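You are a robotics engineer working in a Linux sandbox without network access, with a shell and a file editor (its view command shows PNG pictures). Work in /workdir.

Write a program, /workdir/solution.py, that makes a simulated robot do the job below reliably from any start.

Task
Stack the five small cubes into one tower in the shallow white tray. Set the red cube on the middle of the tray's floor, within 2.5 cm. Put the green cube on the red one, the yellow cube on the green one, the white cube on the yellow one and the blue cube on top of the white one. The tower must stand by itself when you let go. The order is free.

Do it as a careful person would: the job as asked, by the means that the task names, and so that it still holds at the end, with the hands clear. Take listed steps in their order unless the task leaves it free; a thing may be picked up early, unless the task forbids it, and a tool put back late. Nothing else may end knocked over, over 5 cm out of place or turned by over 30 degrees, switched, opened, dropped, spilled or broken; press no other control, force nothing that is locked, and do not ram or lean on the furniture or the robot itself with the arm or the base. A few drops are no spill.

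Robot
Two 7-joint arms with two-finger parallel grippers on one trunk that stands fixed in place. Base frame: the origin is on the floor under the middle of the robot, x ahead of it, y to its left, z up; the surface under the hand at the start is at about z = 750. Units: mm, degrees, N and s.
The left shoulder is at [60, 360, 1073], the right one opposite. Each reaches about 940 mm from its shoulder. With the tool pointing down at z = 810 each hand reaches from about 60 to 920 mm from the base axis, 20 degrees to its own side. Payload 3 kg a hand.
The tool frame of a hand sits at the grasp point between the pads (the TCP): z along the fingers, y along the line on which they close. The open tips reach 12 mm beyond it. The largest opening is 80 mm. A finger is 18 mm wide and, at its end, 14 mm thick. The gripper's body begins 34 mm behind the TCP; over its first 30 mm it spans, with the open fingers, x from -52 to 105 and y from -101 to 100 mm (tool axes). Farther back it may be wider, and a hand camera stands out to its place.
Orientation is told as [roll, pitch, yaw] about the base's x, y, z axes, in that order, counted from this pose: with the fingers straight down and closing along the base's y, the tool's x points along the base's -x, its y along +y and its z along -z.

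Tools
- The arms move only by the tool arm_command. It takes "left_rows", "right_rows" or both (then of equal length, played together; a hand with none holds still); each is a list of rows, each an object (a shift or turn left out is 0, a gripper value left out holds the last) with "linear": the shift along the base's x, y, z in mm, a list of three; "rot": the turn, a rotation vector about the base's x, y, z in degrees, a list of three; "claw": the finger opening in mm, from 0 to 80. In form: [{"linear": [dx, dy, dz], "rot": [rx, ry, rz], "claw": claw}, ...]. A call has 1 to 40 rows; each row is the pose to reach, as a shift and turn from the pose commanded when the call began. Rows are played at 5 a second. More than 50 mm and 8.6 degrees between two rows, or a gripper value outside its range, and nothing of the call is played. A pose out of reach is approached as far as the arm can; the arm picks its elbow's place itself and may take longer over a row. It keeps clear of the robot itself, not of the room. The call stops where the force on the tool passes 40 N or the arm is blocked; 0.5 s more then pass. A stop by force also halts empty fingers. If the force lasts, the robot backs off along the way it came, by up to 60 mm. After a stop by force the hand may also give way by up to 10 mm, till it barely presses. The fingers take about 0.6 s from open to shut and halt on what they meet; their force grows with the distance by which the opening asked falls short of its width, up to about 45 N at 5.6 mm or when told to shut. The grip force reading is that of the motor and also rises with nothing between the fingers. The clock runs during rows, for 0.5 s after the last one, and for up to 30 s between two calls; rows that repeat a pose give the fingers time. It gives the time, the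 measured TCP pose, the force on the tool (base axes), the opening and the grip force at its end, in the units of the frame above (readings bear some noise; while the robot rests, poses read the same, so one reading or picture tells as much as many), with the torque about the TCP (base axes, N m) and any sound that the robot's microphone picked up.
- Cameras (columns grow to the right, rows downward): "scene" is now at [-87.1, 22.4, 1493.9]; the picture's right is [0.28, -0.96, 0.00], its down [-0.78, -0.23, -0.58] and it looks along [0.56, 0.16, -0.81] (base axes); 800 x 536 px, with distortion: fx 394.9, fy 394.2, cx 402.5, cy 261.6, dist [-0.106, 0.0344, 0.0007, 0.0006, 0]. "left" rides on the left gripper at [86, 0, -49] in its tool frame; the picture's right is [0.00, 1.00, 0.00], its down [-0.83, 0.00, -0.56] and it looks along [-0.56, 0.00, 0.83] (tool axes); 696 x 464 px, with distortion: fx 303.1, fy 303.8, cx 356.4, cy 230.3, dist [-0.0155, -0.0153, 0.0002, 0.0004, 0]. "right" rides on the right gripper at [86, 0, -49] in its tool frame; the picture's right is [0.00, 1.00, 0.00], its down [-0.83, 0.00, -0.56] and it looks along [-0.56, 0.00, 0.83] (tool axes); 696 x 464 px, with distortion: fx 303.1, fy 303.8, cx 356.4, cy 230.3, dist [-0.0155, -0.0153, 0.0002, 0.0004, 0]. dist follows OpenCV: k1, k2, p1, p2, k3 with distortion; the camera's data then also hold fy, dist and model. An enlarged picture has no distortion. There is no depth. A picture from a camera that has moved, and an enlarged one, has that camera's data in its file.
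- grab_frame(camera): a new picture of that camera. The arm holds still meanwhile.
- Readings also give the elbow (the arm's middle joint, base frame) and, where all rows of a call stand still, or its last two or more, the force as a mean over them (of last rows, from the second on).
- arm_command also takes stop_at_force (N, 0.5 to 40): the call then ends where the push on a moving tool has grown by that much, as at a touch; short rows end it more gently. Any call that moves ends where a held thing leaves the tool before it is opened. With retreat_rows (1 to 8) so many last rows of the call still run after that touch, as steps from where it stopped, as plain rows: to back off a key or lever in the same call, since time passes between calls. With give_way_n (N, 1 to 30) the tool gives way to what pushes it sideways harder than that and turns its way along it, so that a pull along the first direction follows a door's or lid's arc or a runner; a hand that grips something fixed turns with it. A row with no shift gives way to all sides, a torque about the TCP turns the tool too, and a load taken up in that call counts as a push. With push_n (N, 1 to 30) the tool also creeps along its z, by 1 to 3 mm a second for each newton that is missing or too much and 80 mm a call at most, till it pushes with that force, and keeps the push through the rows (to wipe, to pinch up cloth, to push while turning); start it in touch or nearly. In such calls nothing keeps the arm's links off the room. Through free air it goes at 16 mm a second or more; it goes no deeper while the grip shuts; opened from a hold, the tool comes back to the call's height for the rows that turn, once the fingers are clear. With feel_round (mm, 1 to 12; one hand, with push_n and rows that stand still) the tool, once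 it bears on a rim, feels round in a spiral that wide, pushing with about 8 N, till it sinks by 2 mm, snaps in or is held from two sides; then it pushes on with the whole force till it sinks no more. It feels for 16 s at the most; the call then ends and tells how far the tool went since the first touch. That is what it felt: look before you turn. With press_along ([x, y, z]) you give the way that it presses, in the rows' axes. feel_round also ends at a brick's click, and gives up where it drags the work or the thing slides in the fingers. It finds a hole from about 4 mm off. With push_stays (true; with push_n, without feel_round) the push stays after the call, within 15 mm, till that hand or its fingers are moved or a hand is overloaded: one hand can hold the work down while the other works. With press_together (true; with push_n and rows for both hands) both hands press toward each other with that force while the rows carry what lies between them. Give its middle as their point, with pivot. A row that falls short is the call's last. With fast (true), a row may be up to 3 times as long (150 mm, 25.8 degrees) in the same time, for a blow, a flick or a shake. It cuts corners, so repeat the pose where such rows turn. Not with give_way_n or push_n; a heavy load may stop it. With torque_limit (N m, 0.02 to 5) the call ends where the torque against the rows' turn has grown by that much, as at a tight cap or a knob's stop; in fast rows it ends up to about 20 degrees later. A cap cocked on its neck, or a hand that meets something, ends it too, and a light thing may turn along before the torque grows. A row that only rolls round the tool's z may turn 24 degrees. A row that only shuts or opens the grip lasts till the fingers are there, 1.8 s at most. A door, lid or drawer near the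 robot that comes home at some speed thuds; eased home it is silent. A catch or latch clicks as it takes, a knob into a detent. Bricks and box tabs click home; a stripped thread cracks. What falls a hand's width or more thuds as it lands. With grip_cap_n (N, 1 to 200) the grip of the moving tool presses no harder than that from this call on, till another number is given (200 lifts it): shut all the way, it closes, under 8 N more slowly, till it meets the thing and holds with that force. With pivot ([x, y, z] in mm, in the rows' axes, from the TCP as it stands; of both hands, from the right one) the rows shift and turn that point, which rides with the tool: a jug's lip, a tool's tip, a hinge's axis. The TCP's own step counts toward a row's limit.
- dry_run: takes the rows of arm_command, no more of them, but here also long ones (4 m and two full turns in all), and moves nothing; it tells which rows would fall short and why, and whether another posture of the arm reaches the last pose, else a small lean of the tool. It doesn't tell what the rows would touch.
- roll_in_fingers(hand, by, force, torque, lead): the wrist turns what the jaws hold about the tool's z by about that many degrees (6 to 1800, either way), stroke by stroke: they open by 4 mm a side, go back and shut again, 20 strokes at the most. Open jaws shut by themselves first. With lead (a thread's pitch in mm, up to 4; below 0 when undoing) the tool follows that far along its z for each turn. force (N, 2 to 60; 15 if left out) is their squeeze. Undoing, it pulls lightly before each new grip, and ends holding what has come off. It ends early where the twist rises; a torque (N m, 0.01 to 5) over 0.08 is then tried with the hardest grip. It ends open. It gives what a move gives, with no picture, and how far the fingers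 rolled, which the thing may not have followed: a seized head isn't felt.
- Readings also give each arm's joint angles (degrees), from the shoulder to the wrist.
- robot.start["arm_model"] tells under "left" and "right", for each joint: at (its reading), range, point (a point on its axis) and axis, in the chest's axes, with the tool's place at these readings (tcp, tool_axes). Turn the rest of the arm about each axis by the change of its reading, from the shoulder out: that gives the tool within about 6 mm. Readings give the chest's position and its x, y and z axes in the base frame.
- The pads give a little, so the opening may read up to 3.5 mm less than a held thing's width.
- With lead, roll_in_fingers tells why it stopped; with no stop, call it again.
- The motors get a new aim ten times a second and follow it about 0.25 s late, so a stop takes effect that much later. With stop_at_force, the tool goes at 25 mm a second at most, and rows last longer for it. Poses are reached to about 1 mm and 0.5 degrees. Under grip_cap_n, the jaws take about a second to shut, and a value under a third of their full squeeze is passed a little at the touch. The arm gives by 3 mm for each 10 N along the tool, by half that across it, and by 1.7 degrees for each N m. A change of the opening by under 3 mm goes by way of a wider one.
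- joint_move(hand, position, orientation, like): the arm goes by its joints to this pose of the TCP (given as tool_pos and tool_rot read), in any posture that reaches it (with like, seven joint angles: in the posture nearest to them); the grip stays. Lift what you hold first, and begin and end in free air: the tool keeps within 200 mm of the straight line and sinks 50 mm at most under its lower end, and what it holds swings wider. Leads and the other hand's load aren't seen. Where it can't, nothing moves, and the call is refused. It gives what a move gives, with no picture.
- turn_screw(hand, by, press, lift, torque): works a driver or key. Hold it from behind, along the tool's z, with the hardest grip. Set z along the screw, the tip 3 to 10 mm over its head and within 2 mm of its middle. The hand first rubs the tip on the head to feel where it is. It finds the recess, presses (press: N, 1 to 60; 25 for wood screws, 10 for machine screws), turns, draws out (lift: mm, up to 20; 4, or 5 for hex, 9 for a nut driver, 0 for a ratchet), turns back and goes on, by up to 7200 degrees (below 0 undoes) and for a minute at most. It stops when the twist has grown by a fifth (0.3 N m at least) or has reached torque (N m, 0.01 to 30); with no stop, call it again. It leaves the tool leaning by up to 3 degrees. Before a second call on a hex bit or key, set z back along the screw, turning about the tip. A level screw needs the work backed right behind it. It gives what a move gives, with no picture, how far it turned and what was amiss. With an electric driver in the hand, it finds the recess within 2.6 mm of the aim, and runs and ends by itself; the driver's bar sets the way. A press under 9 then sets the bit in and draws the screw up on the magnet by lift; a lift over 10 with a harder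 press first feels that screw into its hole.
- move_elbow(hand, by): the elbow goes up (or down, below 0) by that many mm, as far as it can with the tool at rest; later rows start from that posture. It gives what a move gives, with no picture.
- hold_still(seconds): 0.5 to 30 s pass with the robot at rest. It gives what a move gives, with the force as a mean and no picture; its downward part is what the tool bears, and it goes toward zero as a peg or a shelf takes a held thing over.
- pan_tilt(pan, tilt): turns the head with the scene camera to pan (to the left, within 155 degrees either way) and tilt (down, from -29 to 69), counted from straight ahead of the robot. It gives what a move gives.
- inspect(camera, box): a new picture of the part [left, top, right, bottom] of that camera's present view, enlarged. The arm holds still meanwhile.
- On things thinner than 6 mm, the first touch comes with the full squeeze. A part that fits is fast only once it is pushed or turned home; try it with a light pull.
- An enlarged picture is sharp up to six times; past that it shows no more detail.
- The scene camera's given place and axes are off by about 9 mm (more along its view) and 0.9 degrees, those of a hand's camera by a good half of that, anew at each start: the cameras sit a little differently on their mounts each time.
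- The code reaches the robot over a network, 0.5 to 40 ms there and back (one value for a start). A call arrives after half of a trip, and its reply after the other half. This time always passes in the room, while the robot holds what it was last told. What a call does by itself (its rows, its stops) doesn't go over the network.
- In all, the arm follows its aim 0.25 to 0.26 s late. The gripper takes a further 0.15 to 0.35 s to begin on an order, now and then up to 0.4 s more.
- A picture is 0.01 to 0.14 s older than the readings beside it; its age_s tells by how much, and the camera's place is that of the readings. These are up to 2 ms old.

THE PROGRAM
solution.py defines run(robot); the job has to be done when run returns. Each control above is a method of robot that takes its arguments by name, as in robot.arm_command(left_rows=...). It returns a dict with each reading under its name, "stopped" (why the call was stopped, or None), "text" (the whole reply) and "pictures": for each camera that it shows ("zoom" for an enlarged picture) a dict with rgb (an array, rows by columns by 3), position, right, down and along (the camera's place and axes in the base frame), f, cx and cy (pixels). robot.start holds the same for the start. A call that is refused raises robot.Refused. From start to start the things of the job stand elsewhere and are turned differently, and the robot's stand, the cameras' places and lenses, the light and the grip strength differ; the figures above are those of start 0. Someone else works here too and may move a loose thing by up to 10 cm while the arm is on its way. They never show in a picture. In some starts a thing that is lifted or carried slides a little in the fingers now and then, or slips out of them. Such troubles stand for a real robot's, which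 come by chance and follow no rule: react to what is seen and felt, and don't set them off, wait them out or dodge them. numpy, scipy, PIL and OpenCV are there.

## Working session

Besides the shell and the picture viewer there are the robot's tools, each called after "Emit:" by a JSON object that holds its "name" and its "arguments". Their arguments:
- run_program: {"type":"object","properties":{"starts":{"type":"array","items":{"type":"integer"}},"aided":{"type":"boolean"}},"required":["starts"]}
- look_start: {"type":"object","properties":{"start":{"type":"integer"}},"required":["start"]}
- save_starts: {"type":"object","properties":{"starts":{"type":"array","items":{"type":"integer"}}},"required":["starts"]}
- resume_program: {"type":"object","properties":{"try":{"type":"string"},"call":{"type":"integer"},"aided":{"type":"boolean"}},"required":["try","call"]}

Start 0 reads:
t: 0.0
left_tool_pos: [540.8, 238.7, 1030.9]
left_tool_rot: [0.0, 0.0, 0.0]
left_contact_force: [-1.1, 0.6, 0.1]
left_wrist_torque: [0.01, -0.01, 0.02]
left_opening: 79.9
left_grasp_force: 0.1
left_joint angles: [7.7, -6.2, 6.4, 132.0, 0.9, 54.1, 13.5]
left_elbow: [105.1, 345.8, 1394.6]
right_tool_pos: [659.5, -149.5, 1000.0]
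right_tool_rot: [0.0, 0.0, 0.0]
right_contact_force: [0.1, 0.4, 0.1]
right_wrist_torque: [0.0, 0.03, -0.02]
right_opening: 80.1
right_grasp_force: 0.0
right_joint angles: [15.0, 18.9, 4.8, 104.0, -1.9, 57.2, 20.5]
right_elbow: [232.5, -307.7, 1344.5]
chest position: [0.2, 0.0, 1072.9]
chest axes: [[1.0, 0.0, 0.0], [0.0, 1.0, 0.0], [0.0, 0.0, 1.0]]
head pan, tilt: [16.3, 54.5]
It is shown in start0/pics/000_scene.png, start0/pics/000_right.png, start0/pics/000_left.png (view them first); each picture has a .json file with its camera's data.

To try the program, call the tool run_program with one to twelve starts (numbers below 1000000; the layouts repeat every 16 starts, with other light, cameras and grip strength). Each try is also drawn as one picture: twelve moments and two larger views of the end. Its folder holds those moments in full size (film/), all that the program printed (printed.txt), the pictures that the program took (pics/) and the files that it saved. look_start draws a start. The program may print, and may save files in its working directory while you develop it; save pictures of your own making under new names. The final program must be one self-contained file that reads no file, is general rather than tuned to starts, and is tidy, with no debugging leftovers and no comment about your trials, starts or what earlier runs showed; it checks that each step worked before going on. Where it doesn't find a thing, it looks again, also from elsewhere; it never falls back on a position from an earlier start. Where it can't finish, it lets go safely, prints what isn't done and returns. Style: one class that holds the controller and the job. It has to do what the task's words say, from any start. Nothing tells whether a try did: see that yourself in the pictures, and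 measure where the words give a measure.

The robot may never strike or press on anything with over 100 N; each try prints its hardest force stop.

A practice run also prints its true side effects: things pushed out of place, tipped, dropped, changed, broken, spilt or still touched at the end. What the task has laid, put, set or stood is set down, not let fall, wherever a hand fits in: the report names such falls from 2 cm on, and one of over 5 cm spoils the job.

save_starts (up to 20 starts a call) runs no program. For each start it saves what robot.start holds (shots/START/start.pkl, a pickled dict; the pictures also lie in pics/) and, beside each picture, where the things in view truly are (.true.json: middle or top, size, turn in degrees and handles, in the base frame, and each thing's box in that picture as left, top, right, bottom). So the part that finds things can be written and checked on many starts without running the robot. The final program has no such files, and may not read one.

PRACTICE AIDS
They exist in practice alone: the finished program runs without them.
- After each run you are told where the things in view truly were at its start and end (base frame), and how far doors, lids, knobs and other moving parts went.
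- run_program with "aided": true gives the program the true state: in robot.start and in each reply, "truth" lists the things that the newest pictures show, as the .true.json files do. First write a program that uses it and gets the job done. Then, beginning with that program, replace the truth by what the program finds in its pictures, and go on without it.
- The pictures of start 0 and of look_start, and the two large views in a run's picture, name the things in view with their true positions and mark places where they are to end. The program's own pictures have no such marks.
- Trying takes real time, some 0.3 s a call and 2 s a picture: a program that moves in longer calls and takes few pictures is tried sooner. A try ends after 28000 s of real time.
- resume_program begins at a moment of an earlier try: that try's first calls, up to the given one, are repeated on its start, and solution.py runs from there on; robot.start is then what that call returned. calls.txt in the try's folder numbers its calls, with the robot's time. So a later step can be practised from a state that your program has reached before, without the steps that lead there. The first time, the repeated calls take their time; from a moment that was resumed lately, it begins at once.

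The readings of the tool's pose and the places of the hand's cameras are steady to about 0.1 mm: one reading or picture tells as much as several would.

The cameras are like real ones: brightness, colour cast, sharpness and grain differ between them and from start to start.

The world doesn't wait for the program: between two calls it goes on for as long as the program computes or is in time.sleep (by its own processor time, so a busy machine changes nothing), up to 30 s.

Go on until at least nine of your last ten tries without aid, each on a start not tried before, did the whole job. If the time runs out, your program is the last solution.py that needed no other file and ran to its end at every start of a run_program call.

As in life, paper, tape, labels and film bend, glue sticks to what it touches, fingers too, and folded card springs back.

```bash
cd /workdir; ls -laR . | head -50; cat start0/pics/*.json; nproc; python3 -c "import cv2, numpy, scipy, sys; print(cv2.__version__, numpy.__version__, scipy.__version__, sys.version)"
```

```text
.:
total 16
drwxr-xr-x  4 agent agent 4096 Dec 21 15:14 .
drwxr-xr-x 22 root  root  4096 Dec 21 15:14 ..
drwxr-xr-x  2 agent agent 4096 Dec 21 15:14 pics
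drwxr-xr-x  3 agent agent 4096 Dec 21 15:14 start0

./pics:
total 8
drwxr-xr-x 2 agent agent 4096 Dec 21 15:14 .
drwxr-xr-x 4 agent agent 4096 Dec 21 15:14 ..

./start0:
total 12
drwxr-xr-x 3 agent agent 4096 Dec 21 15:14 .
drwxr-xr-x 4 agent agent 4096 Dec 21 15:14 ..
drwxr-xr-x 2 agent agent 4096 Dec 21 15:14 pics

./start0/pics:
total 1424
drwxr-xr-x 2 agent agent   4096 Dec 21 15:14 .
drwxr-xr-x 3 agent agent   4096 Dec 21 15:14 ..
-rw-r--r-- 1 agent agent    273 Jan  1  1970 000_left.json
-rw-r--r-- 1 agent agent 424767 Jan  1  1970 000_left.png
-rw-r--r-- 1 agent agent    275 Jan  1  1970 000_right.json
-rw-r--r-- 1 agent agent 403077 Jan  1  1970 000_right.png
-rw-r--r-- 1 agent agent    272 Jan  1  1970 000_scene.json
-rw-r--r-- 1 agent agent 603217 Jan  1  1970 000_scene.png
{"position": [455.3, 239.0, 1080.1], "right": [0.0004, 1.0, -0.0002], "down": [0.8272, -0.0002, 0.5619], "along": [0.5619, -0.0004, -0.8272], "f": 303.1, "cx": 356.4, "cy": 230.3, "fy": 303.8, "dist": [-0.0155, -0.0153, 0.0002, 0.0004, 0], "model": "radial", "age_s": 0.05}{"position": [573.8, -149.8, 1048.1], "right": [0.0004, 1.0, -0.0002], "down": [0.8272, -0.0002, 0.5619], "along": [0.5619, -0.0004, -0.8272], "f": 303.1, "cx": 356.4, "cy": 230.3, "fy": 303.8, "dist": [-0.0155, -0.0153, 0.0002, 0.0004, 0], "model": "radial", "age_s": 0.037}{"position": [-87.1, 22.4, 1493.9], "right": [0.2806, -0.9598, 0.0], "down": [-0.7815, -0.2285, -0.5806], "along": [0.5572, 0.1629, -0.8142], "f": 394.9, "cx": 402.5, "cy": 261.6, "fy": 394.2, "dist": [-0.106, 0.0344, 0.0007, 0.0006, 0], "model": "radial", "age_s": 0.032}2
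4.12.0 2.3.5 1.16.1 3.13.15 (main, Aug  5 2026, 12:25:43) [GCC 15.3.0]
```

View /workdir/start0/pics/000_scene.png

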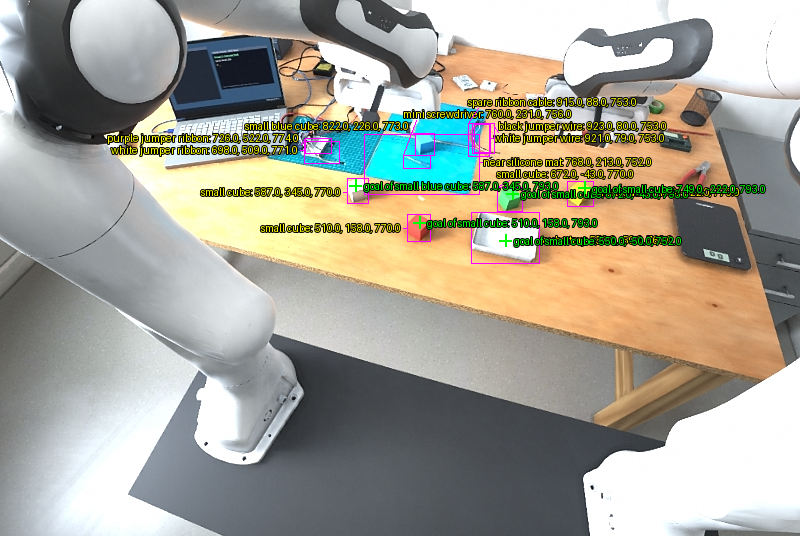

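View /workdir/start0/pics/000_left.png

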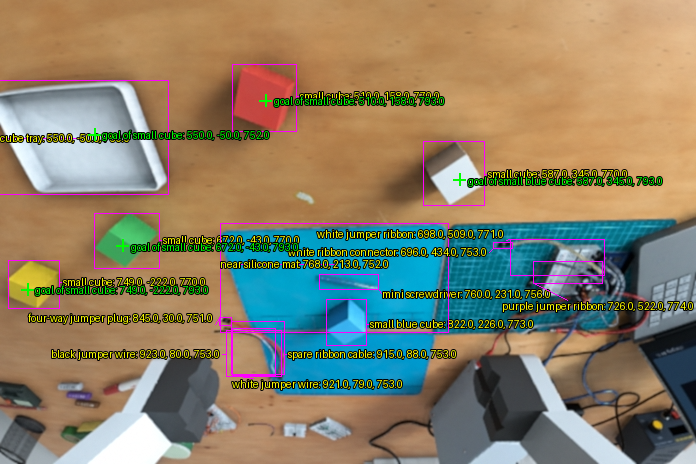

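View /workdir/start0/pics/000_right.png

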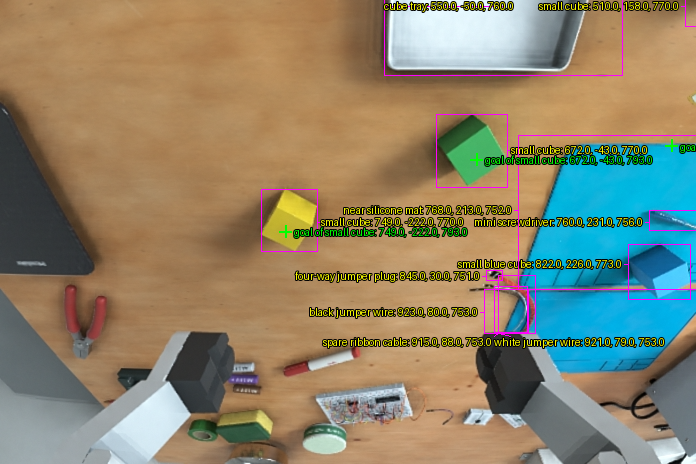

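Emit:
{"name": "save_starts", "arguments": {"starts": [0,1,2,3,4,5,6,7,8,9,10,11,12,13,14,15]}}

```text
shots/0: start.pkl, pics/000_scene.true.json, pics/000_right.true.json, pics/000_left.true.json
shots/1: start.pkl, pics/000_scene.true.json, pics/000_right.true.json, pics/000_left.true.json
shots/2: start.pkl, pics/000_scene.true.json, pics/000_right.true.json, pics/000_left.true.json
shots/3: start.pkl, pics/000_scene.true.json, pics/000_right.true.json, pics/000_left.true.json
shots/4: start.pkl, pics/000_scene.true.json, pics/000_right.true.json, pics/000_left.true.json
shots/5: start.pkl, pics/000_scene.true.json, pics/000_right.true.json, pics/000_left.true.json
shots/6: start.pkl, pics/000_scene.true.json, pics/000_right.true.json, pics/000_left.true.json
shots/7: start.pkl, pics/000_scene.true.json, pics/000_right.true.json, pics/000_left.true.json
shots/8: start.pkl, pics/000_scene.true.json, pics/000_right.true.json, pics/000_left.true.json
shots/9: start.pkl, pics/000_scene.true.json, pics/000_right.true.json, pics/000_left.true.json
shots/10: start.pkl, pics/000_scene.true.json, pics/000_right.true.json, pics/000_left.true.json
shots/11: start.pkl, pics/000_scene.true.json, pics/000_right.true.json, pics/000_left.true.json
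shots/12: start.pkl, pics/000_scene.true.json, pics/000_right.true.json, pics/000_left.true.json
shots/13: start.pkl, pics/000_scene.true.json, pics/000_right.true.json, pics/000_left.true.json
shots/14: start.pkl, pics/000_scene.true.json, pics/000_right.true.json, pics/000_left.true.json
shots/15: start.pkl, pics/000_scene.true.json, pics/000_right.true.json, pics/000_left.true.json
```

```bash
cd /workdir; ls shots/0 shots/0/pics; cat shots/0/pics/000_scene.true.json; echo; python3 -c "
import pickle
s=pickle.load(open('shots/0/start.pkl','rb'))
for k,v in s.items():
    if k=='pictures':
        for c,p in v.items(): print(c,{a:(b.shape if a=='rgb' else b) for a,b in p.items()})
    else: print(k,':',v)
"
```

```text
shots/0:
pics
start.pkl

shots/0/pics:
000_left.json
000_left.png
000_left.true.json
000_right.json
000_right.png
000_right.true.json
000_scene.json
000_scene.png
000_scene.true.json
{"time_s": 0.0, "things": [{"name": "small cube", "centre": [510.0, 158.0, 770.0], "size": [40.0, 40.0, 40.0], "yaw": 157.0, "tilt": 0, "foot_top_z": [750.0, 790.0], "box": [407, 214, 430, 241]}, {"name": "cube tray", "top": [550.0, -50.0, 752.0], "size": [132.0, 92.0], "yaw": -94.0}, {"name": "small cube", "centre": [672.0, -43.0, 770.0], "size": [40.0, 40.0, 40.0], "yaw": 40.0, "tilt": 0, "foot_top_z": [750.0, 790.0], "box": [497, 187, 522, 211]}, {"name": "small cube", "centre": [749.0, -222.0, 770.0], "size": [40.0, 40.0, 40.0], "yaw": -33.0, "tilt": 0, "foot_top_z": [750.0, 790.0], "box": [567, 181, 593, 206]}, {"name": "small cube", "centre": [587.0, 345.0, 770.0], "size": [40.0, 40.0, 40.0], "yaw": -53.0, "tilt": 0, "foot_top_z": [750.0, 790.0], "box": [347, 178, 368, 203]}, {"name": "small blue cube", "centre": [822.0, 226.0, 773.0], "size": [40.0, 40.0, 40.0], "yaw":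 -53.0, "tilt": 2, "foot_top_z": [752.0, 794.0], "box": [415, 133, 434, 155]}, {"name": "cube tray", "centre": [550.0, -50.0, 760.0], "size": [150.0, 110.0, 20.0], "yaw": -90.0, "tilt": 0, "foot_top_z": [750.0, 770.0], "box": [471, 212, 539, 263]}, {"name": "mini screwdriver", "centre": [760.0, 231.0, 756.0], "size": [87.0, 9.0, 8.0], "yaw": -106.0, "tilt": 0, "foot_top_z": [752.0, 759.0], "box": [403, 155, 430, 168]}, {"name": "four-way jumper plug", "centre": [845.0, 30.0, 751.0], "size": [18.0, 10.0, 3.0], "yaw": -121.0, "tilt": 0, "foot_top_z": [750.0, 753.0]}, {"name": "near silicone mat", "centre": [768.0, 213.0, 752.0], "size": [296.0, 200.0, 3.0], "yaw": -88.0, "tilt": 0, "foot_top_z": [750.0, 753.0], "box": [364, 134, 479, 194]}, {"name": "white ribbon connector", "centre": [696.0, 434.0, 753.0], "size": [22.0, 8.0, 3.0], "yaw": -85.0, "tilt": 0, "foot_top_z": [752.0, 755.0]}, {"name": "white jumper ribbon", "centre": [698.0, 509.0, 771.0], "corners": [[721.0, 559.0, 783.0], [721.0, 559.0, 783.0], [695.0, 445.0, 753.0], [695.0, 445.0, 753.0]], "top_z": 790.0, "box": [304, 141, 339, 163]}, {"name": "purple jumper ribbon", "centre": [726.0, 522.0, 774.0], "corners": [[753.0, 495.0, 753.0], [735.0, 561.0, 782.0], [720.0, 544.0, 791.0], [721.0, 494.0, 761.0]], "top_z": 792.0, "box": [305, 138, 331, 153]}, {"name": "white jumper wire", "centre": [921.0, 79.0, 753.0], "corners": [[997.0, 83.0, 754.0], [991.0, 87.0, 754.0], [872.0, 63.0, 753.0], [868.0, 36.0, 751.0]], "top_z": 755.0, "box": [474, 124, 490, 152]}, {"name": "spare ribbon cable", "centre": [915.0, 88.0, 753.0], "corners": [[998.0, 97.0, 753.0], [998.0, 97.0, 753.0], [850.0, 38.0, 751.0], [850.0, 38.0, 751.0]], "top_z": 754.0, "box": [468, 123, 489, 156]}, {"name": "black jumper wire", "centre": [923.0, 80.0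, 753.0], "corners": [[1002.0, 88.0, 753.0], [989.0, 93.0, 753.0], [877.0, 58.0, 753.0], [873.0, 24.0, 751.0]], "top_z": 754.0, "box": [472, 123, 494, 153]}]}
stopped : None
text : t: 0.0
left_tool_pos: [540.8, 238.7, 1030.9]
left_tool_rot: [0.0, 0.0, 0.0]
left_contact_force: [-1.1, 0.6, 0.1]
left_wrist_torque: [0.01, -0.01, 0.02]
left_opening: 79.9
left_grasp_force: 0.1
left_joint angles: [7.7, -6.2, 6.4, 132.0, 0.9, 54.1, 13.5]
left_elbow: [105.1, 345.8, 1394.6]
right_tool_pos: [659.5, -149.5, 1000.0]
right_tool_rot: [0.0, 0.0, 0.0]
right_contact_force: [0.1, 0.4, 0.1]
right_wrist_torque: [0.0, 0.03, -0.02]
right_opening: 80.1
right_grasp_force: 0.0
right_joint angles: [15.0, 18.9, 4.8, 104.0, -1.9, 57.2, 20.5]
right_elbow: [232.5, -307.7, 1344.5]
chest position: [0.2, 0.0, 1072.9]
chest axes: [[1.0, 0.0, 0.0], [0.0, 1.0, 0.0], [0.0, 0.0, 1.0]]
head pan, tilt: [16.3, 54.5]
t : 0.0
left_tool_pos : [540.8, 238.7, 1030.9]
left_tool_rot : [0.0, 0.0, 0.0]
left_contact_force : [-1.1, 0.6, 0.1]
left_wrist_torque : [0.01, -0.01, 0.02]
left_opening : 79.9
left_grasp_force : 0.1
left_joint angles : [7.7, -6.2, 6.4, 132.0, 0.9, 54.1, 13.5]
left_elbow : [105.1, 345.8, 1394.6]
right_tool_pos : [659.5, -149.5, 1000.0]
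right_tool_rot : [0.0, 0.0, 0.0]
right_contact_force : [0.1, 0.4, 0.1]
right_wrist_torque : [0.0, 0.03, -0.02]
right_opening : 80.1
right_grasp_force : 0.0
right_joint angles : [15.0, 18.9, 4.8, 104.0, -1.9, 57.2, 20.5]
right_elbow : [232.5, -307.7, 1344.5]
chest position : [0.2, 0.0, 1072.9]
chest axes : [[1.0, 0.0, 0.0], [0.0, 1.0, 0.0], [0.0, 0.0, 1.0]]
head pan, tilt : [16.3, 54.5]
scene {'position': array([ -87.1,   22.4, 1493.9]), 'right': array([ 0.2806, -0.9598,  0.    ]), 'down': array([-0.7815, -0.2285, -0.5806]), 'along': array([ 0.5572,  0.1629, -0.8142]), 'f': 394.9, 'cx': 402.5, 'cy': 261.6, 'fy': 394.2, 'dist': array([-0.106 ,  0.0344,  0.0007,  0.0006,  0.    ]), 'model': 'radial', 'age_s': 0.032, 'rgb': (536, 800, 3)}
right {'position': array([ 573.8, -149.8, 1048.1]), 'right': array([ 4.e-04,  1.e+00, -2.e-04]), 'down': array([ 8.272e-01, -2.000e-04,  5.619e-01]), 'along': array([ 5.619e-01, -4.000e-04, -8.272e-01]), 'f': 303.1, 'cx': 356.4, 'cy': 230.3, 'fy': 303.8, 'dist': array([-0.0155, -0.0153,  0.0002,  0.0004,  0.    ]), 'model': 'radial', 'age_s': 0.037, 'rgb': (464, 696, 3)}
left {'position': array([ 455.3,  239. , 1080.1]), 'right': array([ 4.e-04,  1.e+00, -2.e-04]), 'down': array([ 8.272e-01, -2.000e-04,  5.619e-01]), 'along': array([ 5.619e-01, -4.000e-04, -8.272e-01]), 'f': 303.1, 'cx': 356.4, 'cy': 230.3, 'fy': 303.8, 'dist': array([-0.0155, -0.0153,  0.0002,  0.0004,  0.    ]), 'model': 'radial', 'age_s': 0.05, 'rgb': (464, 696, 3)}
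arm_model : {'left': {'at': [7.67, -6.17, 6.4, 132.01, 0.85, 54.11, 13.53], 'range': [[-164.0, 164.0], [-99.0, 99.0], [-164.0, 164.0], [6.0, 174.0], [-164.0, 164.0], [-33.0, 179.0], [-209.0, 119.0]], 'point': [[60.0, 360.0, 0.0], [60.0, 360.0, 0.0], [26.4, 364.5, 314.2], [105.9, 344.5, 323.0], [455.1, 259.2, 164.8], [455.1, 259.2, 164.8], [540.7, 238.6, 57.8]], 'axis': [[0.0, 0.0, -1.0], [0.1335, 0.9911, 0.0], [0.1064, -0.0143, -0.9942], [0.2425, 0.9701, 0.012], [-0.7878, 0.1897, 0.5861], [0.234, 0.9722, -0.0001], [-0.0002, 0.0001, 1.0]], 'slides': [False, False, False, False, False, False, False], 'tcp': [540.7, 238.6, -42.2], 'tool_axes': [[-1.0, 0.0, -0.0002], [0.0, 1.0, -0.0001], [0.0002, -0.0001, -1.0]]}, 'right': {'at': [14.95, 18.87, 4.84, 103.98, -1.86, 57.22, 20.54], 'range': [[-164.0, 164.0], [-99.0, 99.0], [-164.0, 164.0], [6.0, 174.0], [-164.0, 164.0], [-33.0, 179.0], [-209.0, 119.0]], 'point': [[60.0, -360.0, 0.0], [60.0, -360.0, 0.0], [158.8, -333.6, 299.0], [232.1, -306.8, 272.4], [577.2, -180.4, 133.9], [577.2, -180.4, 133.9], [659.6, -149.5, 26.9]], 'axis': [[0.0, 0.0, 1.0], [-0.2581, 0.9661, 0.0], [0.3125, 0.0835, 0.9462], [-0.3342, 0.9421, 0.0273], [0.7874, 0.295, -0.5413], [-0.3509, 0.9364, 0.0], [0.0002, 0.0, -1.0]], 'slides': [False, False, False, False, False, False, False], 'tcp': [659.6, -149.5, -73.1], 'tool_axes': [[-1.0, 0.0, -0.0002], [0.0, 1.0, 0.0], [0.0002, 0.0, -1.0]]}}
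```

```bash
cd /workdir; cat > tab.py <<'E'
import pickle, json, sys
for i in range(16):
    s=pickle.load(open(f'shots/{i}/start.pkl','rb'))
    print('---',i,s['left_tool_pos'],s['left_tool_rot'],s['right_tool_pos'],s['right_tool_rot'],s['text'].split('\n')[-1], s['chest position'] if 'chest position' in s else s['text'].split('\n')[-3], s['pictures']['scene']['position'])
    seen={}
    for c in ['scene','left','right']:
        for t in json.load(open(f'shots/{i}/pics/000_{c}.true.json'))['things']:
            k=(t['name'],tuple(t.get('centre',t.get('top'))))
            seen.setdefault(k,[t,[]])[1].append(c[0])
    for k,(t,cs) in seen.items():
        if 'cube' in k[0]: print('   ',k,t['size'],t['yaw'],t.get('tilt'),''.join(cs))
    print('    others:',[k[0] for k in seen if 'cube' not in k[0]])
E
python3 tab.py
python3 -c "
import cv2, numpy as np
for j in range(4):
    ims=[cv2.imread(f'shots/{i}/pics/000_scene.png') for i in range(4*j,4*j+4)]
    ims=[cv2.resize(a,(800,536)) for a in ims]
    cv2.imwrite(f'/tmp/m{j}.png',np.vstack([np.hstack(ims[:2]),np.hstack(ims[2:])]))
"
```

```text
--- 0 [540.8, 238.7, 1030.9] [0.0, 0.0, 0.0] [659.5, -149.5, 1000.0] [0.0, 0.0, 0.0] head pan, tilt: [16.3, 54.5] [0.2, 0.0, 1072.9] [ -87.1   22.4 1493.9]
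    ('small cube', (510.0, 158.0, 770.0)) [40.0, 40.0, 40.0] 157.0 0 slr
    ('cube tray', (550.0, -50.0, 752.0)) [132.0, 92.0] -94.0 None slr
    ('small cube', (672.0, -43.0, 770.0)) [40.0, 40.0, 40.0] 40.0 0 slr
    ('small cube', (749.0, -222.0, 770.0)) [40.0, 40.0, 40.0] -33.0 0 slr
    ('small cube', (587.0, 345.0, 770.0)) [40.0, 40.0, 40.0] -53.0 0 slr
    ('small blue cube', (822.0, 226.0, 773.0)) [40.0, 40.0, 40.0] -53.0 2 slr
    ('cube tray', (550.0, -50.0, 760.0)) [150.0, 110.0, 20.0] -90.0 0 slr
    others: ['mini screwdriver', 'four-way jumper plug', 'near silicone mat', 'white ribbon connector', 'white jumper ribbon', 'purple jumper ribbon', 'white jumper wire', 'spare ribbon cable', 'black jumper wire']
--- 1 [515.5, 222.2, 1001.4] [0.0, 0.0, 0.0] [525.4, -161.4, 1047.3] [0.0, 0.0, 0.0] head pan, tilt: [6.7, 43.4] [-0.0, 0.1, 1072.9] [ -72.8   10.7 1510.5]
    ('small cube', (488.0, 89.0, 770.0)) [40.0, 40.0, 40.0] 80.0 0 slr
    ('cube tray', (600.0, -100.0, 752.0)) [132.0, 92.0] -94.0 None slr
    ('small cube', (851.0, -123.0, 770.0)) [40.0, 40.0, 40.0] -79.0 0 slr
    ('small cube', (727.0, -200.0, 770.0)) [40.0, 40.0, 40.0] 40.0 0 slr
    ('small cube', (589.0, 272.0, 770.0)) [40.0, 40.0, 40.0] 28.0 0 slr
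    ('small blue cube', (865.0, 186.0, 773.0)) [40.0, 40.0, 40.0] 4.0 2 slr
    ('cube tray', (600.0, -100.0, 760.0)) [150.0, 110.0, 20.0] -90.0 0 slr
    others: ['white ribbon connector', 'mini screwdriver', 'near silicone mat', 'white jumper ribbon', 'purple jumper ribbon', 'navy ribbon plug', 'purple ribbon connector', 'white ribbon plug']
--- 2 [554.5, 233.3, 993.8] [0.0, 0.0, 0.0] [514.6, -249.9, 1010.9] [0.0, 0.0, 0.0] head pan, tilt: [-2.3, 38.4] [0.1, 0.1, 1072.9] [ -68.    -3.9 1518.7]
    ('small cube', (495.0, 37.0, 770.0)) [40.0, 40.0, 40.0] 9.0 0 slr
    ('cube tray', (550.0, -100.0, 752.0)) [132.0, 92.0] -94.0 None slr
    ('small cube', (729.0, -65.0, 770.0)) [40.0, 40.0, 40.0] -142.0 0 slr
    ('small cube', (813.0, -244.0, 770.0)) [40.0, 40.0, 40.0] -70.0 0 slr
    ('small cube', (545.0, 227.0, 770.0)) [40.0, 40.0, 40.0] 76.0 0 slr
    ('small blue cube', (830.0, 243.0, 773.0)) [40.0, 40.0, 40.0] 170.0 0 slr
    ('cube tray', (550.0, -100.0, 760.0)) [150.0, 110.0, 20.0] -90.0 0 slr
    others: ['white ribbon connector', 'mini screwdriver', 'near silicone mat', 'white jumper ribbon', 'purple jumper ribbon', 'purple ribbon connector', 'violet ribbon plug', 'navy ribbon plug', 'wired breadboard']
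--- 3 [549.1, 166.3, 1077.4] [0.0, 0.0, 0.0] [538.4, -290.4, 1006.6] [0.0, 0.0, 0.0] head pan, tilt: [13.1, 53.6] [0.2, -0.1, 1073.0] [ -85.    18.3 1495. ]
    ('small cube', (539.0, 79.0, 770.0)) [40.0, 40.0, 40.0] -108.0 0 slr
    ('cube tray', (600.0, -150.0, 752.0)) [132.0, 92.0] -94.0 None slr
    ('small cube', (780.0, -150.0, 770.0)) [40.0, 40.0, 40.0] -70.0 0 slr
    ('small cube', (887.0, -284.0, 770.0)) [40.0, 40.0, 40.0] 127.0 0 slr
    ('small cube', (638.0, 161.0, 770.0)) [40.0, 40.0, 40.0] -115.0 0 slr
    ('small blue cube', (868.0, 92.0, 773.0)) [40.0, 40.0, 40.0] -110.0 2 slr
    ('cube tray', (600.0, -150.0, 760.0)) [150.0, 110.0, 20.0] -90.0 0 slr
    others: ['mini screwdriver', 'white ribbon connector', 'near silicone mat', 'white jumper ribbon']
--- 4 [642.9, 184.4, 1016.9] [0.0, 0.0, 0.0] [597.0, -250.0, 967.0] [0.0, 0.0, 0.0] head pan, tilt: [-11.2, 47.3] [0.1, -0.1, 1073.0] [ -77.6  -17.1 1504.5]
    ('small cube', (496.0, 123.0, 770.0)) [40.0, 40.0, 40.0] -66.0 0 slr
    ('cube tray', (600.0, -150.0, 752.0)) [132.0, 92.0] -94.0 None slr
    ('small cube', (751.0, -165.0, 770.0)) [40.0, 40.0, 40.0] 45.0 0 slr
    ('small cube', (773.0, -303.0, 770.0)) [40.0, 40.0, 40.0] 119.0 0 slr
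    ('small cube', (613.0, 191.0, 770.0)) [40.0, 40.0, 40.0] -59.0 0 slr
    ('small blue cube', (850.0, 111.0, 772.0)) [40.0, 40.0, 40.0] -113.0 0 slr
    ('cube tray', (600.0, -150.0, 760.0)) [150.0, 110.0, 20.0] -90.0 0 slr
    others: ['mini screwdriver', 'white ribbon connector', 'near silicone mat', 'white jumper ribbon', 'purple jumper ribbon', 'purple ribbon connector', 'violet ribbon plug', 'navy ribbon plug', 'rainbow jumper ribbon']
--- 5 [473.3, 267.1, 979.9] [0.0, 0.0, 0.0] [515.6, -144.7, 1008.4] [0.0, 0.0, 0.0] head pan, tilt: [19.0, 35.9] [0.0, 0.1, 1073.1] [ -71.4   31.8 1523. ]
    ('small cube', (565.0, 176.0, 770.0)) [40.0, 40.0, 40.0] 166.0 0 slr
    ('cube tray', (600.0, -50.0, 752.0)) [132.0, 92.0] -94.0 None slr
    ('small cube', (780.0, -50.0, 770.0)) [40.0, 40.0, 40.0] -70.0 0 slr
    ('small cube', (770.0, -229.0, 770.0)) [40.0, 40.0, 40.0] -142.0 0 slr
    ('small cube', (609.0, 265.0, 770.0)) [40.0, 40.0, 40.0] 26.0 0 slr
    ('small blue cube', (867.0, 232.0, 773.0)) [40.0, 40.0, 40.0] 125.0 2 slr
    ('cube tray', (600.0, -50.0, 760.0)) [150.0, 110.0, 20.0] -90.0 0 slr
    others: ['white ribbon connector', 'mini screwdriver', 'near silicone mat', 'white jumper ribbon', 'purple jumper ribbon']
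--- 6 [653.6, 239.4, 1019.8] [0.0, 0.0, 0.0] [471.8, -330.5, 1014.1] [0.0, 0.0, 0.0] head pan, tilt: [1.8, 54.5] [0.1, 0.2, 1073.0] [ -83.9    2.6 1493.8]
    ('small cube', (561.0, -19.0, 770.0)) [40.0, 40.0, 40.0] 3.0 0 slr
    ('cube tray', (600.0, -150.0, 752.0)) [132.0, 92.0] -94.0 None slr
    ('small cube', (832.0, -159.0, 770.0)) [40.0, 40.0, 40.0] -119.0 0 slr
    ('small cube', (902.0, -294.0, 770.0)) [40.0, 40.0, 40.0] 111.0 0 slr
    ('small cube', (649.0, 60.0, 770.0)) [40.0, 40.0, 40.0] -160.0 0 slr
    ('small blue cube', (850.0, 111.0, 772.0)) [40.0, 40.0, 40.0] -113.0 0 slr
    ('cube tray', (600.0, -150.0, 760.0)) [150.0, 110.0, 20.0] -90.0 0 slr
    others: ['white ribbon connector', 'white jumper ribbon', 'mini screwdriver', 'purple jumper ribbon', 'near silicone mat', 'purple ribbon connector', 'violet ribbon plug', 'navy ribbon plug', 'white ribbon plug']
--- 7 [549.8, 247.5, 1037.3] [0.0, 0.0, 0.0] [525.2, -176.0, 1017.7] [0.0, 0.0, 0.0] head pan, tilt: [2.2, 35.5] [-0.0, -0.1, 1073.0] [ -65.9    3.8 1523.7]
    ('small cube', (484.0, 40.0, 770.0)) [40.0, 40.0, 40.0] 36.0 0 slr
    ('cube tray', (500.0, -100.0, 752.0)) [132.0, 92.0] -94.0 None slr
    ('small cube', (786.0, -98.0, 770.0)) [40.0, 40.0, 40.0] -121.0 0 slr
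    ('small cube', (641.0, -140.0, 770.0)) [40.0, 40.0, 40.0] 96.0 0 slr
    ('small cube', (557.0, 119.0, 770.0)) [40.0, 40.0, 40.0] -110.0 0 slr
    ('small blue cube', (769.0, 160.0, 773.0)) [40.0, 40.0, 40.0] -109.0 2 slr
    ('cube tray', (500.0, -100.0, 760.0)) [150.0, 110.0, 20.0] -90.0 0 slr
    others: ['white ribbon connector', 'mini screwdriver', 'near silicone mat', 'white jumper ribbon', 'purple jumper ribbon', 'purple ribbon connector', 'violet ribbon plug', 'navy ribbon plug', 'rainbow jumper ribbon']
--- 8 [559.0, 192.5, 986.8] [0.0, 0.0, 0.0] [520.8, -276.6, 1001.4] [0.0, 0.0, 0.0] head pan, tilt: [0.7, 56.0] [-0.1, 0.0, 1073.0] [-8.5800e+01  1.0000e+00  1.4918e+03]
    ('small cube', (429.0, 126.0, 770.0)) [40.0, 40.0, 40.0] -139.0 0 slr
    ('cube tray', (550.0, -100.0, 752.0)) [132.0, 92.0] -94.0 None slr
    ('small cube', (846.0, -185.0, 770.0)) [40.0, 40.0, 40.0] -92.0 0 slr
    ('small cube', (671.0, -290.0, 770.0)) [40.0, 40.0, 40.0] -63.0 0 slr
    ('small cube', (575.0, 146.0, 770.0)) [40.0, 40.0, 40.0] -155.0 0 slr
    ('small blue cube', (800.0, 161.0, 772.0)) [40.0, 40.0, 40.0] -113.0 0 slr
    ('cube tray', (550.0, -100.0, 760.0)) [150.0, 110.0, 20.0] -90.0 0 slr
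    others: ['mini screwdriver', 'near silicone mat', 'white ribbon connector', 'white jumper ribbon', 'purple jumper ribbon', 'purple ribbon connector', 'violet ribbon plug', 'navy ribbon plug', 'wired breadboard']
--- 9 [536.8, 259.8, 1052.8] [0.0, 0.0, 0.0] [503.3, -170.0, 1027.5] [0.0, 0.0, 0.0] head pan, tilt: [-16.9, 48.6] [-0.0, -0.0, 1073.0] [ -81.   -25.1 1502.5]
    ('small cube', (322.0, 155.0, 770.0)) [40.0, 40.0, 40.0] -130.0 0 slr
    ('cube tray', (450.0, -50.0, 752.0)) [132.0, 92.0] -94.0 None slr
    ('small cube', (742.0, -139.0, 770.0)) [40.0, 40.0, 40.0] 3.0 0 slr
    ('small cube', (551.0, -176.0, 770.0)) [40.0, 40.0, 40.0] -48.0 0 slr
    ('small cube', (451.0, 191.0, 770.0)) [40.0, 40.0, 40.0] 105.0 0 slr
    ('small blue cube', (700.0, 211.0, 772.0)) [40.0, 40.0, 40.0] -113.0 0 slr
    ('cube tray', (450.0, -50.0, 760.0)) [150.0, 110.0, 20.0] -90.0 0 slr
    others: ['mini screwdriver', 'near silicone mat', 'white ribbon connector', 'white jumper ribbon', 'purple jumper ribbon', 'purple ribbon connector', 'rainbow jumper ribbon', 'green craft mat', 'four-way jumper plug']
--- 10 [494.0, 210.9, 1044.0] [0.0, 0.0, -0.1] [529.5, -144.5, 996.0] [0.0, 0.0, 0.0] head pan, tilt: [13.9, 42.5] [0.3, -0.1, 1073.1] [ -74.    22.2 1512. ]
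    ('small cube', (609.0, 75.0, 770.0)) [40.0, 40.0, 40.0] 4.0 0 slr
    ('cube tray', (650.0, -100.0, 752.0)) [132.0, 92.0] -94.0 None slr
    ('small cube', (902.0, -93.0, 770.0)) [40.0, 40.0, 40.0] -29.0 0 slr
    ('small cube', (842.0, -172.0, 770.0)) [40.0, 40.0, 40.0] 0.0 0 slr
    ('small cube', (705.0, 285.0, 770.0)) [40.0, 40.0, 40.0] 163.0 0 slr
    ('small blue cube', (927.0, 204.0, 773.0)) [40.0, 40.0, 40.0] -1.0 3 slr
    ('cube tray', (650.0, -100.0, 760.0)) [150.0, 110.0, 20.0] -90.0 0 slr
    others: []
--- 11 [656.5, 231.2, 1035.4] [0.0, 0.0, 0.0] [595.0, -313.7, 1059.3] [0.0, 0.0, 0.0] head pan, tilt: [-8.3, 53.1] [0.1, -0.1, 1073.2] [ -83.1  -11.9 1495.9]
    ('small cube', (509.0, 100.0, 770.0)) [40.0, 40.0, 40.0] -47.0 0 slr
    ('cube tray', (600.0, -100.0, 752.0)) [132.0, 92.0] -94.0 None slr
    ('small cube', (831.0, -129.0, 770.0)) [40.0, 40.0, 40.0] 111.0 0 slr
    ('small cube', (721.0, -231.0, 770.0)) [40.0, 40.0, 40.0] -16.0 0 slr
    ('small cube', (600.0, 154.0, 770.0)) [40.0, 40.0, 40.0] -162.0 0 slr
    ('small blue cube', (850.0, 161.0, 772.0)) [40.0, 40.0, 40.0] -113.0 0 slr
    ('cube tray', (600.0, -100.0, 760.0)) [150.0, 110.0, 20.0] -90.0 0 slr
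    others: ['mini screwdriver', 'white ribbon connector', 'near silicone mat', 'white jumper ribbon', 'purple jumper ribbon', 'purple ribbon connector', 'rainbow jumper ribbon', 'violet ribbon plug', 'navy ribbon plug']
--- 12 [510.6, 180.5, 1019.1] [0.0, 0.0, -0.1] [536.7, -218.1, 1047.8] [0.0, 0.0, 0.0] head pan, tilt: [-12.2, 42.1] [-0.0, -0.0, 1073.1] [ -73.1  -19.7 1512.6]
    ('small cube', (508.0, 106.0, 770.0)) [40.0, 40.0, 40.0] 11.0 0 slr
    ('cube tray', (600.0, -100.0, 752.0)) [132.0, 92.0] -94.0 None slr
    ('small cube', (767.0, -151.0, 770.0)) [40.0, 40.0, 40.0] -154.0 0 slr
    ('small cube', (745.0, -248.0, 770.0)) [40.0, 40.0, 40.0] 99.0 0 slr
    ('small cube', (623.0, 184.0, 770.0)) [40.0, 40.0, 40.0] 19.0 0 slr
    ('small blue cube', (850.0, 161.0, 772.0)) [40.0, 40.0, 40.0] -113.0 0 slr
    ('cube tray', (600.0, -100.0, 760.0)) [150.0, 110.0, 20.0] -90.0 0 slr
    others: ['mini screwdriver', 'white ribbon connector', 'near silicone mat', 'white jumper ribbon']
--- 13 [610.4, 337.0, 995.5] [0.0, 0.0, 0.0] [533.0, -257.5, 1002.1] [0.0, 0.0, 0.0] head pan, tilt: [-3.4, 39.7] [-0.1, 0.0, 1073.0] [ -65.5   -5.8 1513.7]
    ('small cube', (503.0, 258.0, 770.0)) [40.0, 40.0, 40.0] -10.0 0 slr
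    ('cube tray', (600.0, -100.0, 752.0)) [132.0, 92.0] -94.0 None slr
    ('small cube', (780.0, -100.0, 770.0)) [40.0, 40.0, 40.0] -70.0 0 slr
    ('small cube', (703.0, -300.0, 770.0)) [40.0, 40.0, 40.0] -110.0 0 slr
    ('small cube', (625.0, 273.0, 770.0)) [40.0, 40.0, 40.0] 59.0 0 slr
    ('small blue cube', (850.0, 161.0, 772.0)) [40.0, 40.0, 40.0] -113.0 0 slr
    ('cube tray', (600.0, -100.0, 760.0)) [150.0, 110.0, 20.0] -90.0 0 slr
    others: ['white ribbon connector', 'white jumper ribbon', 'purple jumper ribbon', 'navy ribbon plug', 'violet ribbon plug', 'white ribbon plug', 'purple ribbon connector', 'short capacitor', 'wired breadboard']
--- 14 [575.4, 258.9, 1074.8] [0.0, 0.0, 0.0] [557.1, -262.8, 1032.8] [0.0, 0.0, 0.0] head pan, tilt: [-1.0, 41.9] [0.1, -0.1, 1073.2] [ -70.9   -1.7 1513. ]
    ('small cube', (455.0, 103.0, 770.0)) [40.0, 40.0, 40.0] -78.0 0 slr
    ('cube tray', (550.0, -50.0, 752.0)) [132.0, 92.0] -94.0 None slr
    ('small cube', (759.0, -7.0, 770.0)) [40.0, 40.0, 40.0] -126.0 0 slr
    ('small cube', (787.0, -203.0, 770.0)) [40.0, 40.0, 40.0] 130.0 0 slr
    ('small cube', (535.0, 167.0, 770.0)) [40.0, 40.0, 40.0] -10.0 0 slr
    ('small blue cube', (691.0, 169.0, 772.0)) [40.0, 40.0, 40.0] -103.0 1 slr
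    ('cube tray', (550.0, -50.0, 760.0)) [150.0, 110.0, 20.0] -90.0 0 slr
    others: ['mini screwdriver', 'near silicone mat', 'white ribbon connector', 'white jumper ribbon', 'purple jumper ribbon', 'parts scale', 'purple ribbon connector', 'violet ribbon plug', 'navy ribbon plug']
--- 15 [627.2, 295.9, 1054.5] [0.0, 0.0, 0.0] [641.7, -202.3, 1019.9] [0.0, 0.0, 0.0] head pan, tilt: [-10.5, 40.0] [0.2, 0.1, 1073.1] [ -70.8  -17.3 1516. ]
    ('small cube', (396.0, 149.0, 770.0)) [40.0, 40.0, 40.0] -139.0 0 slr
    ('cube tray', (500.0, -100.0, 752.0)) [132.0, 92.0] -94.0 None slr
    ('small cube', (694.0, -102.0, 770.0)) [40.0, 40.0, 40.0] -6.0 0 slr
    ('small cube', (815.0, -277.0, 770.0)) [40.0, 40.0, 40.0] 171.0 0 slr
    ('small cube', (532.0, 261.0, 770.0)) [40.0, 40.0, 40.0] -147.0 0 slr
    ('small blue cube', (750.0, 161.0, 772.0)) [40.0, 40.0, 40.0] -113.0 0 slr
    ('cube tray', (500.0, -100.0, 760.0)) [150.0, 110.0, 20.0] -90.0 0 slr
    others: ['white ribbon connector', 'white jumper ribbon', 'purple jumper ribbon', 'mini screwdriver', 'near silicone mat', 'rainbow jumper ribbon', 'purple ribbon connector', 'navy jumper ribbon', 'violet jumper ribbon']
```

View /tmp/m0.png

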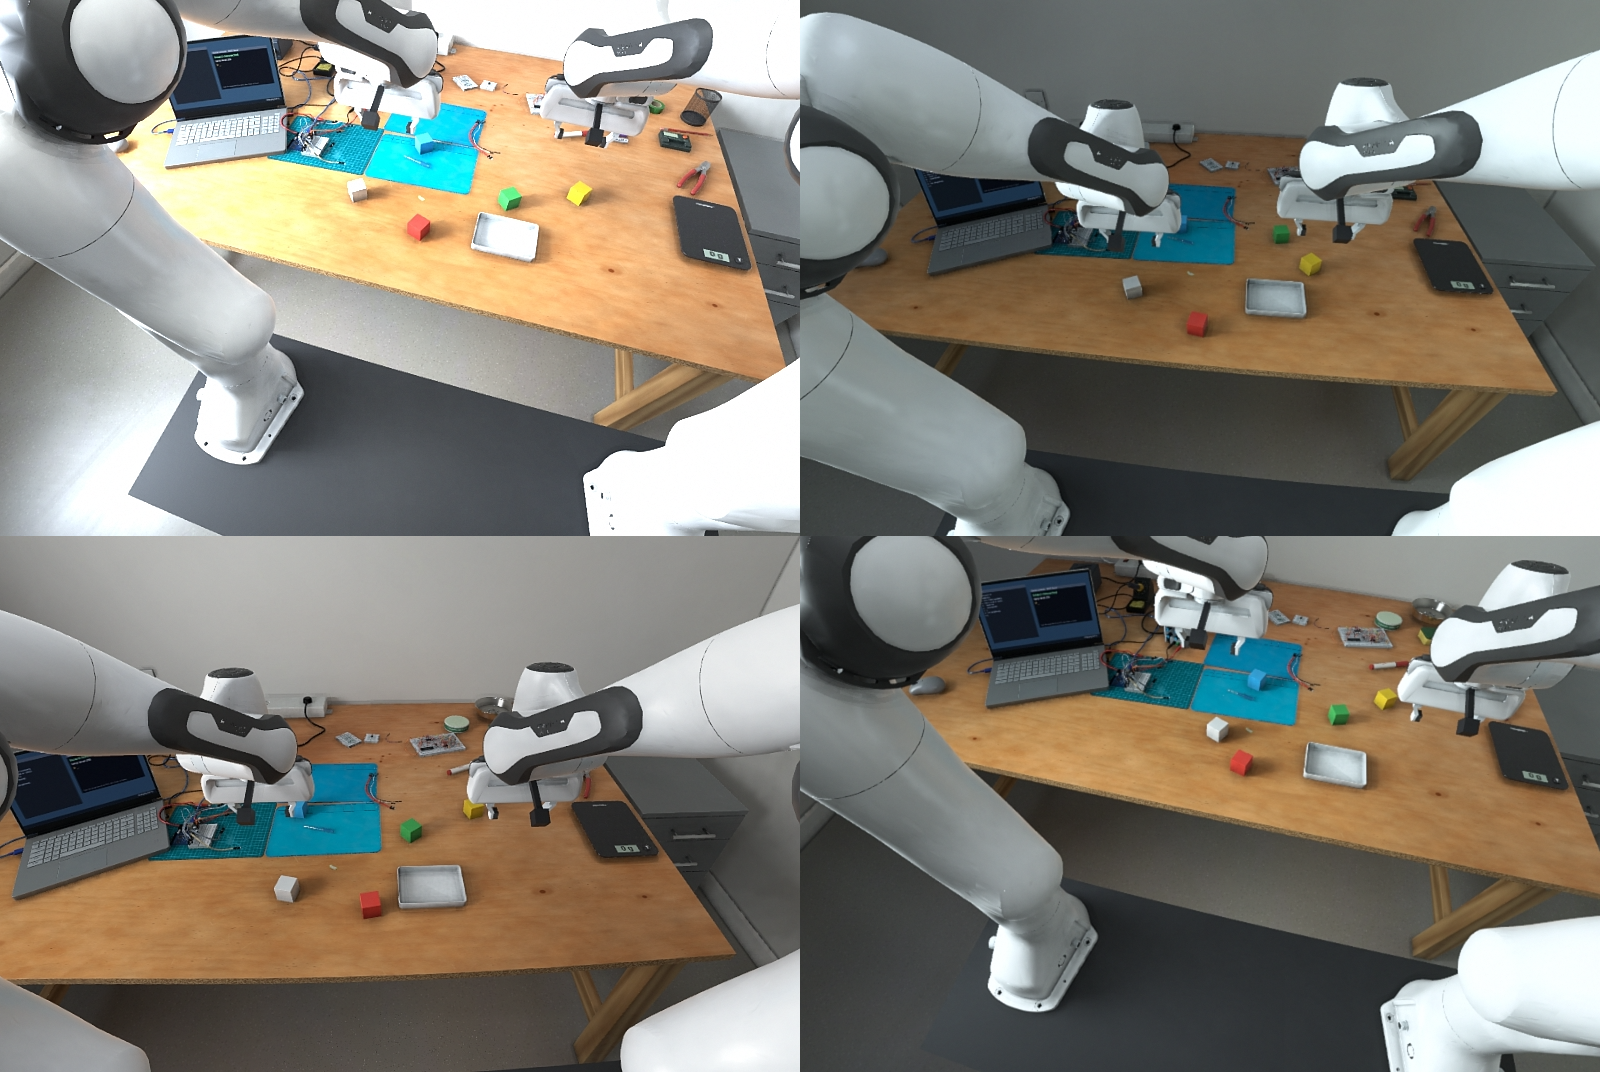

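```bash
cd /workdir; python3 -c "
import cv2, numpy as np
for j in range(4):
    rows=[]
    for i in range(4*j,4*j+4):
        rows.append(np.hstack([cv2.resize(cv2.imread(f'shots/{i}/pics/000_{c}.png'),(696,464)) for c in ['right','left']]))
    cv2.imwrite(f'/tmp/h{j}.png',np.vstack(rows))
import pickle
for i in range(16):
    s=pickle.load(open(f'shots/{i}/start.pkl','rb'))
    print(i,[(c,p['rgb'].shape,p['f'],p['cx'],p['cy'],p['dist'].tolist(),p['model']) for c,p in s['pictures'].items()])
"
```

```text
0 [('scene', (536, 800, 3), 394.9, 402.5, 261.6, [-0.106, 0.0344, 0.0007, 0.0006, 0.0], 'radial'), ('right', (464, 696, 3), 303.1, 356.4, 230.3, [-0.0155, -0.0153, 0.0002, 0.0004, 0.0], 'radial'), ('left', (464, 696, 3), 303.1, 356.4, 230.3, [-0.0155, -0.0153, 0.0002, 0.0004, 0.0], 'radial')]
1 [('scene', (536, 800, 3), 388.9, 402.5, 261.6, [-0.106, 0.0344, 0.0007, 0.0006, 0.0], 'radial'), ('right', (464, 696, 3), 303.1, 356.4, 230.3, [-0.0155, -0.0153, 0.0002, 0.0004, 0.0], 'radial'), ('left', (464, 696, 3), 303.1, 356.4, 230.3, [-0.0155, -0.0153, 0.0002, 0.0004, 0.0], 'radial')]
2 [('scene', (536, 800, 3), 419.7, 402.5, 261.6, [-0.106, 0.0344, 0.0007, 0.0006, 0.0], 'radial'), ('right', (464, 696, 3), 303.1, 356.4, 230.3, [-0.0155, -0.0153, 0.0002, 0.0004, 0.0], 'radial'), ('left', (464, 696, 3), 303.1, 356.4, 230.3, [-0.0155, -0.0153, 0.0002, 0.0004, 0.0], 'radial')]
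3 [('scene', (536, 800, 3), 394.7, 402.5, 261.6, [-0.106, 0.0344, 0.0007, 0.0006, 0.0], 'radial'), ('right', (464, 696, 3), 303.1, 356.4, 230.3, [-0.0155, -0.0153, 0.0002, 0.0004, 0.0], 'radial'), ('left', (464, 696, 3), 303.1, 356.4, 230.3, [-0.0155, -0.0153, 0.0002, 0.0004, 0.0], 'radial')]
4 [('scene', (536, 800, 3), 416.0, 402.5, 261.6, [-0.106, 0.0344, 0.0007, 0.0006, 0.0], 'radial'), ('right', (464, 696, 3), 303.1, 356.4, 230.3, [-0.0155, -0.0153, 0.0002, 0.0004, 0.0], 'radial'), ('left', (464, 696, 3), 303.1, 356.4, 230.3, [-0.0155, -0.0153, 0.0002, 0.0004, 0.0], 'radial')]
5 [('scene', (536, 800, 3), 367.5, 402.5, 261.6, [-0.106, 0.0344, 0.0007, 0.0006, 0.0], 'radial'), ('right', (464, 696, 3), 303.1, 356.4, 230.3, [-0.0155, -0.0153, 0.0002, 0.0004, 0.0], 'radial'), ('left', (464, 696, 3), 303.1, 356.4, 230.3, [-0.0155, -0.0153, 0.0002, 0.0004, 0.0], 'radial')]
6 [('scene', (536, 800, 3), 368.4, 402.5, 261.6, [-0.106, 0.0344, 0.0007, 0.0006, 0.0], 'radial'), ('right', (464, 696, 3), 303.1, 356.4, 230.3, [-0.0155, -0.0153, 0.0002, 0.0004, 0.0], 'radial'), ('left', (464, 696, 3), 303.1, 356.4, 230.3, [-0.0155, -0.0153, 0.0002, 0.0004, 0.0], 'radial')]
7 [('scene', (536, 800, 3), 348.4, 402.5, 261.6, [-0.106, 0.0344, 0.0007, 0.0006, 0.0], 'radial'), ('right', (464, 696, 3), 303.1, 356.4, 230.3, [-0.0155, -0.0153, 0.0002, 0.0004, 0.0], 'radial'), ('left', (464, 696, 3), 303.1, 356.4, 230.3, [-0.0155, -0.0153, 0.0002, 0.0004, 0.0], 'radial')]
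8 [('scene', (536, 800, 3), 346.3, 402.5, 261.6, [-0.106, 0.0344, 0.0007, 0.0006, 0.0], 'radial'), ('right', (464, 696, 3), 303.1, 356.4, 230.3, [-0.0155, -0.0153, 0.0002, 0.0004, 0.0], 'radial'), ('left', (464, 696, 3), 303.1, 356.4, 230.3, [-0.0155, -0.0153, 0.0002, 0.0004, 0.0], 'radial')]
9 [('scene', (536, 800, 3), 410.4, 402.5, 261.6, [-0.106, 0.0344, 0.0007, 0.0006, 0.0], 'radial'), ('right', (464, 696, 3), 303.1, 356.4, 230.3, [-0.0155, -0.0153, 0.0002, 0.0004, 0.0], 'radial'), ('left', (464, 696, 3), 303.1, 356.4, 230.3, [-0.0155, -0.0153, 0.0002, 0.0004, 0.0], 'radial')]
10 [('scene', (536, 800, 3), 383.7, 402.5, 261.6, [-0.106, 0.0344, 0.0007, 0.0006, 0.0], 'radial'), ('right', (464, 696, 3), 303.1, 356.4, 230.3, [-0.0155, -0.0153, 0.0002, 0.0004, 0.0], 'radial'), ('left', (464, 696, 3), 303.1, 356.4, 230.3, [-0.0155, -0.0153, 0.0002, 0.0004, 0.0], 'radial')]
11 [('scene', (536, 800, 3), 399.8, 402.5, 261.6, [-0.106, 0.0344, 0.0007, 0.0006, 0.0], 'radial'), ('right', (464, 696, 3), 303.1, 356.4, 230.3, [-0.0155, -0.0153, 0.0002, 0.0004, 0.0], 'radial'), ('left', (464, 696, 3), 303.1, 356.4, 230.3, [-0.0155, -0.0153, 0.0002, 0.0004, 0.0], 'radial')]
12 [('scene', (536, 800, 3), 462.4, 402.5, 261.6, [-0.106, 0.0344, 0.0007, 0.0006, 0.0], 'radial'), ('right', (464, 696, 3), 303.1, 356.4, 230.3, [-0.0155, -0.0153, 0.0002, 0.0004, 0.0], 'radial'), ('left', (464, 696, 3), 303.1, 356.4, 230.3, [-0.0155, -0.0153, 0.0002, 0.0004, 0.0], 'radial')]
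13 [('scene', (536, 800, 3), 414.8, 402.5, 261.6, [-0.106, 0.0344, 0.0007, 0.0006, 0.0], 'radial'), ('right', (464, 696, 3), 303.1, 356.4, 230.3, [-0.0155, -0.0153, 0.0002, 0.0004, 0.0], 'radial'), ('left', (464, 696, 3), 303.1, 356.4, 230.3, [-0.0155, -0.0153, 0.0002, 0.0004, 0.0], 'radial')]
14 [('scene', (536, 800, 3), 448.6, 402.5, 261.6, [-0.106, 0.0344, 0.0007, 0.0006, 0.0], 'radial'), ('right', (464, 696, 3), 303.1, 356.4, 230.3, [-0.0155, -0.0153, 0.0002, 0.0004, 0.0], 'radial'), ('left', (464, 696, 3), 303.1, 356.4, 230.3, [-0.0155, -0.0153, 0.0002, 0.0004, 0.0], 'radial')]
15 [('scene', (536, 800, 3), 360.2, 402.5, 261.6, [-0.106, 0.0344, 0.0007, 0.0006, 0.0], 'radial'), ('right', (464, 696, 3), 303.1, 356.4, 230.3, [-0.0155, -0.0153, 0.0002, 0.0004, 0.0], 'radial'), ('left', (464, 696, 3), 303.1, 356.4, 230.3, [-0.0155, -0.0153, 0.0002, 0.0004, 0.0], 'radial')]
```

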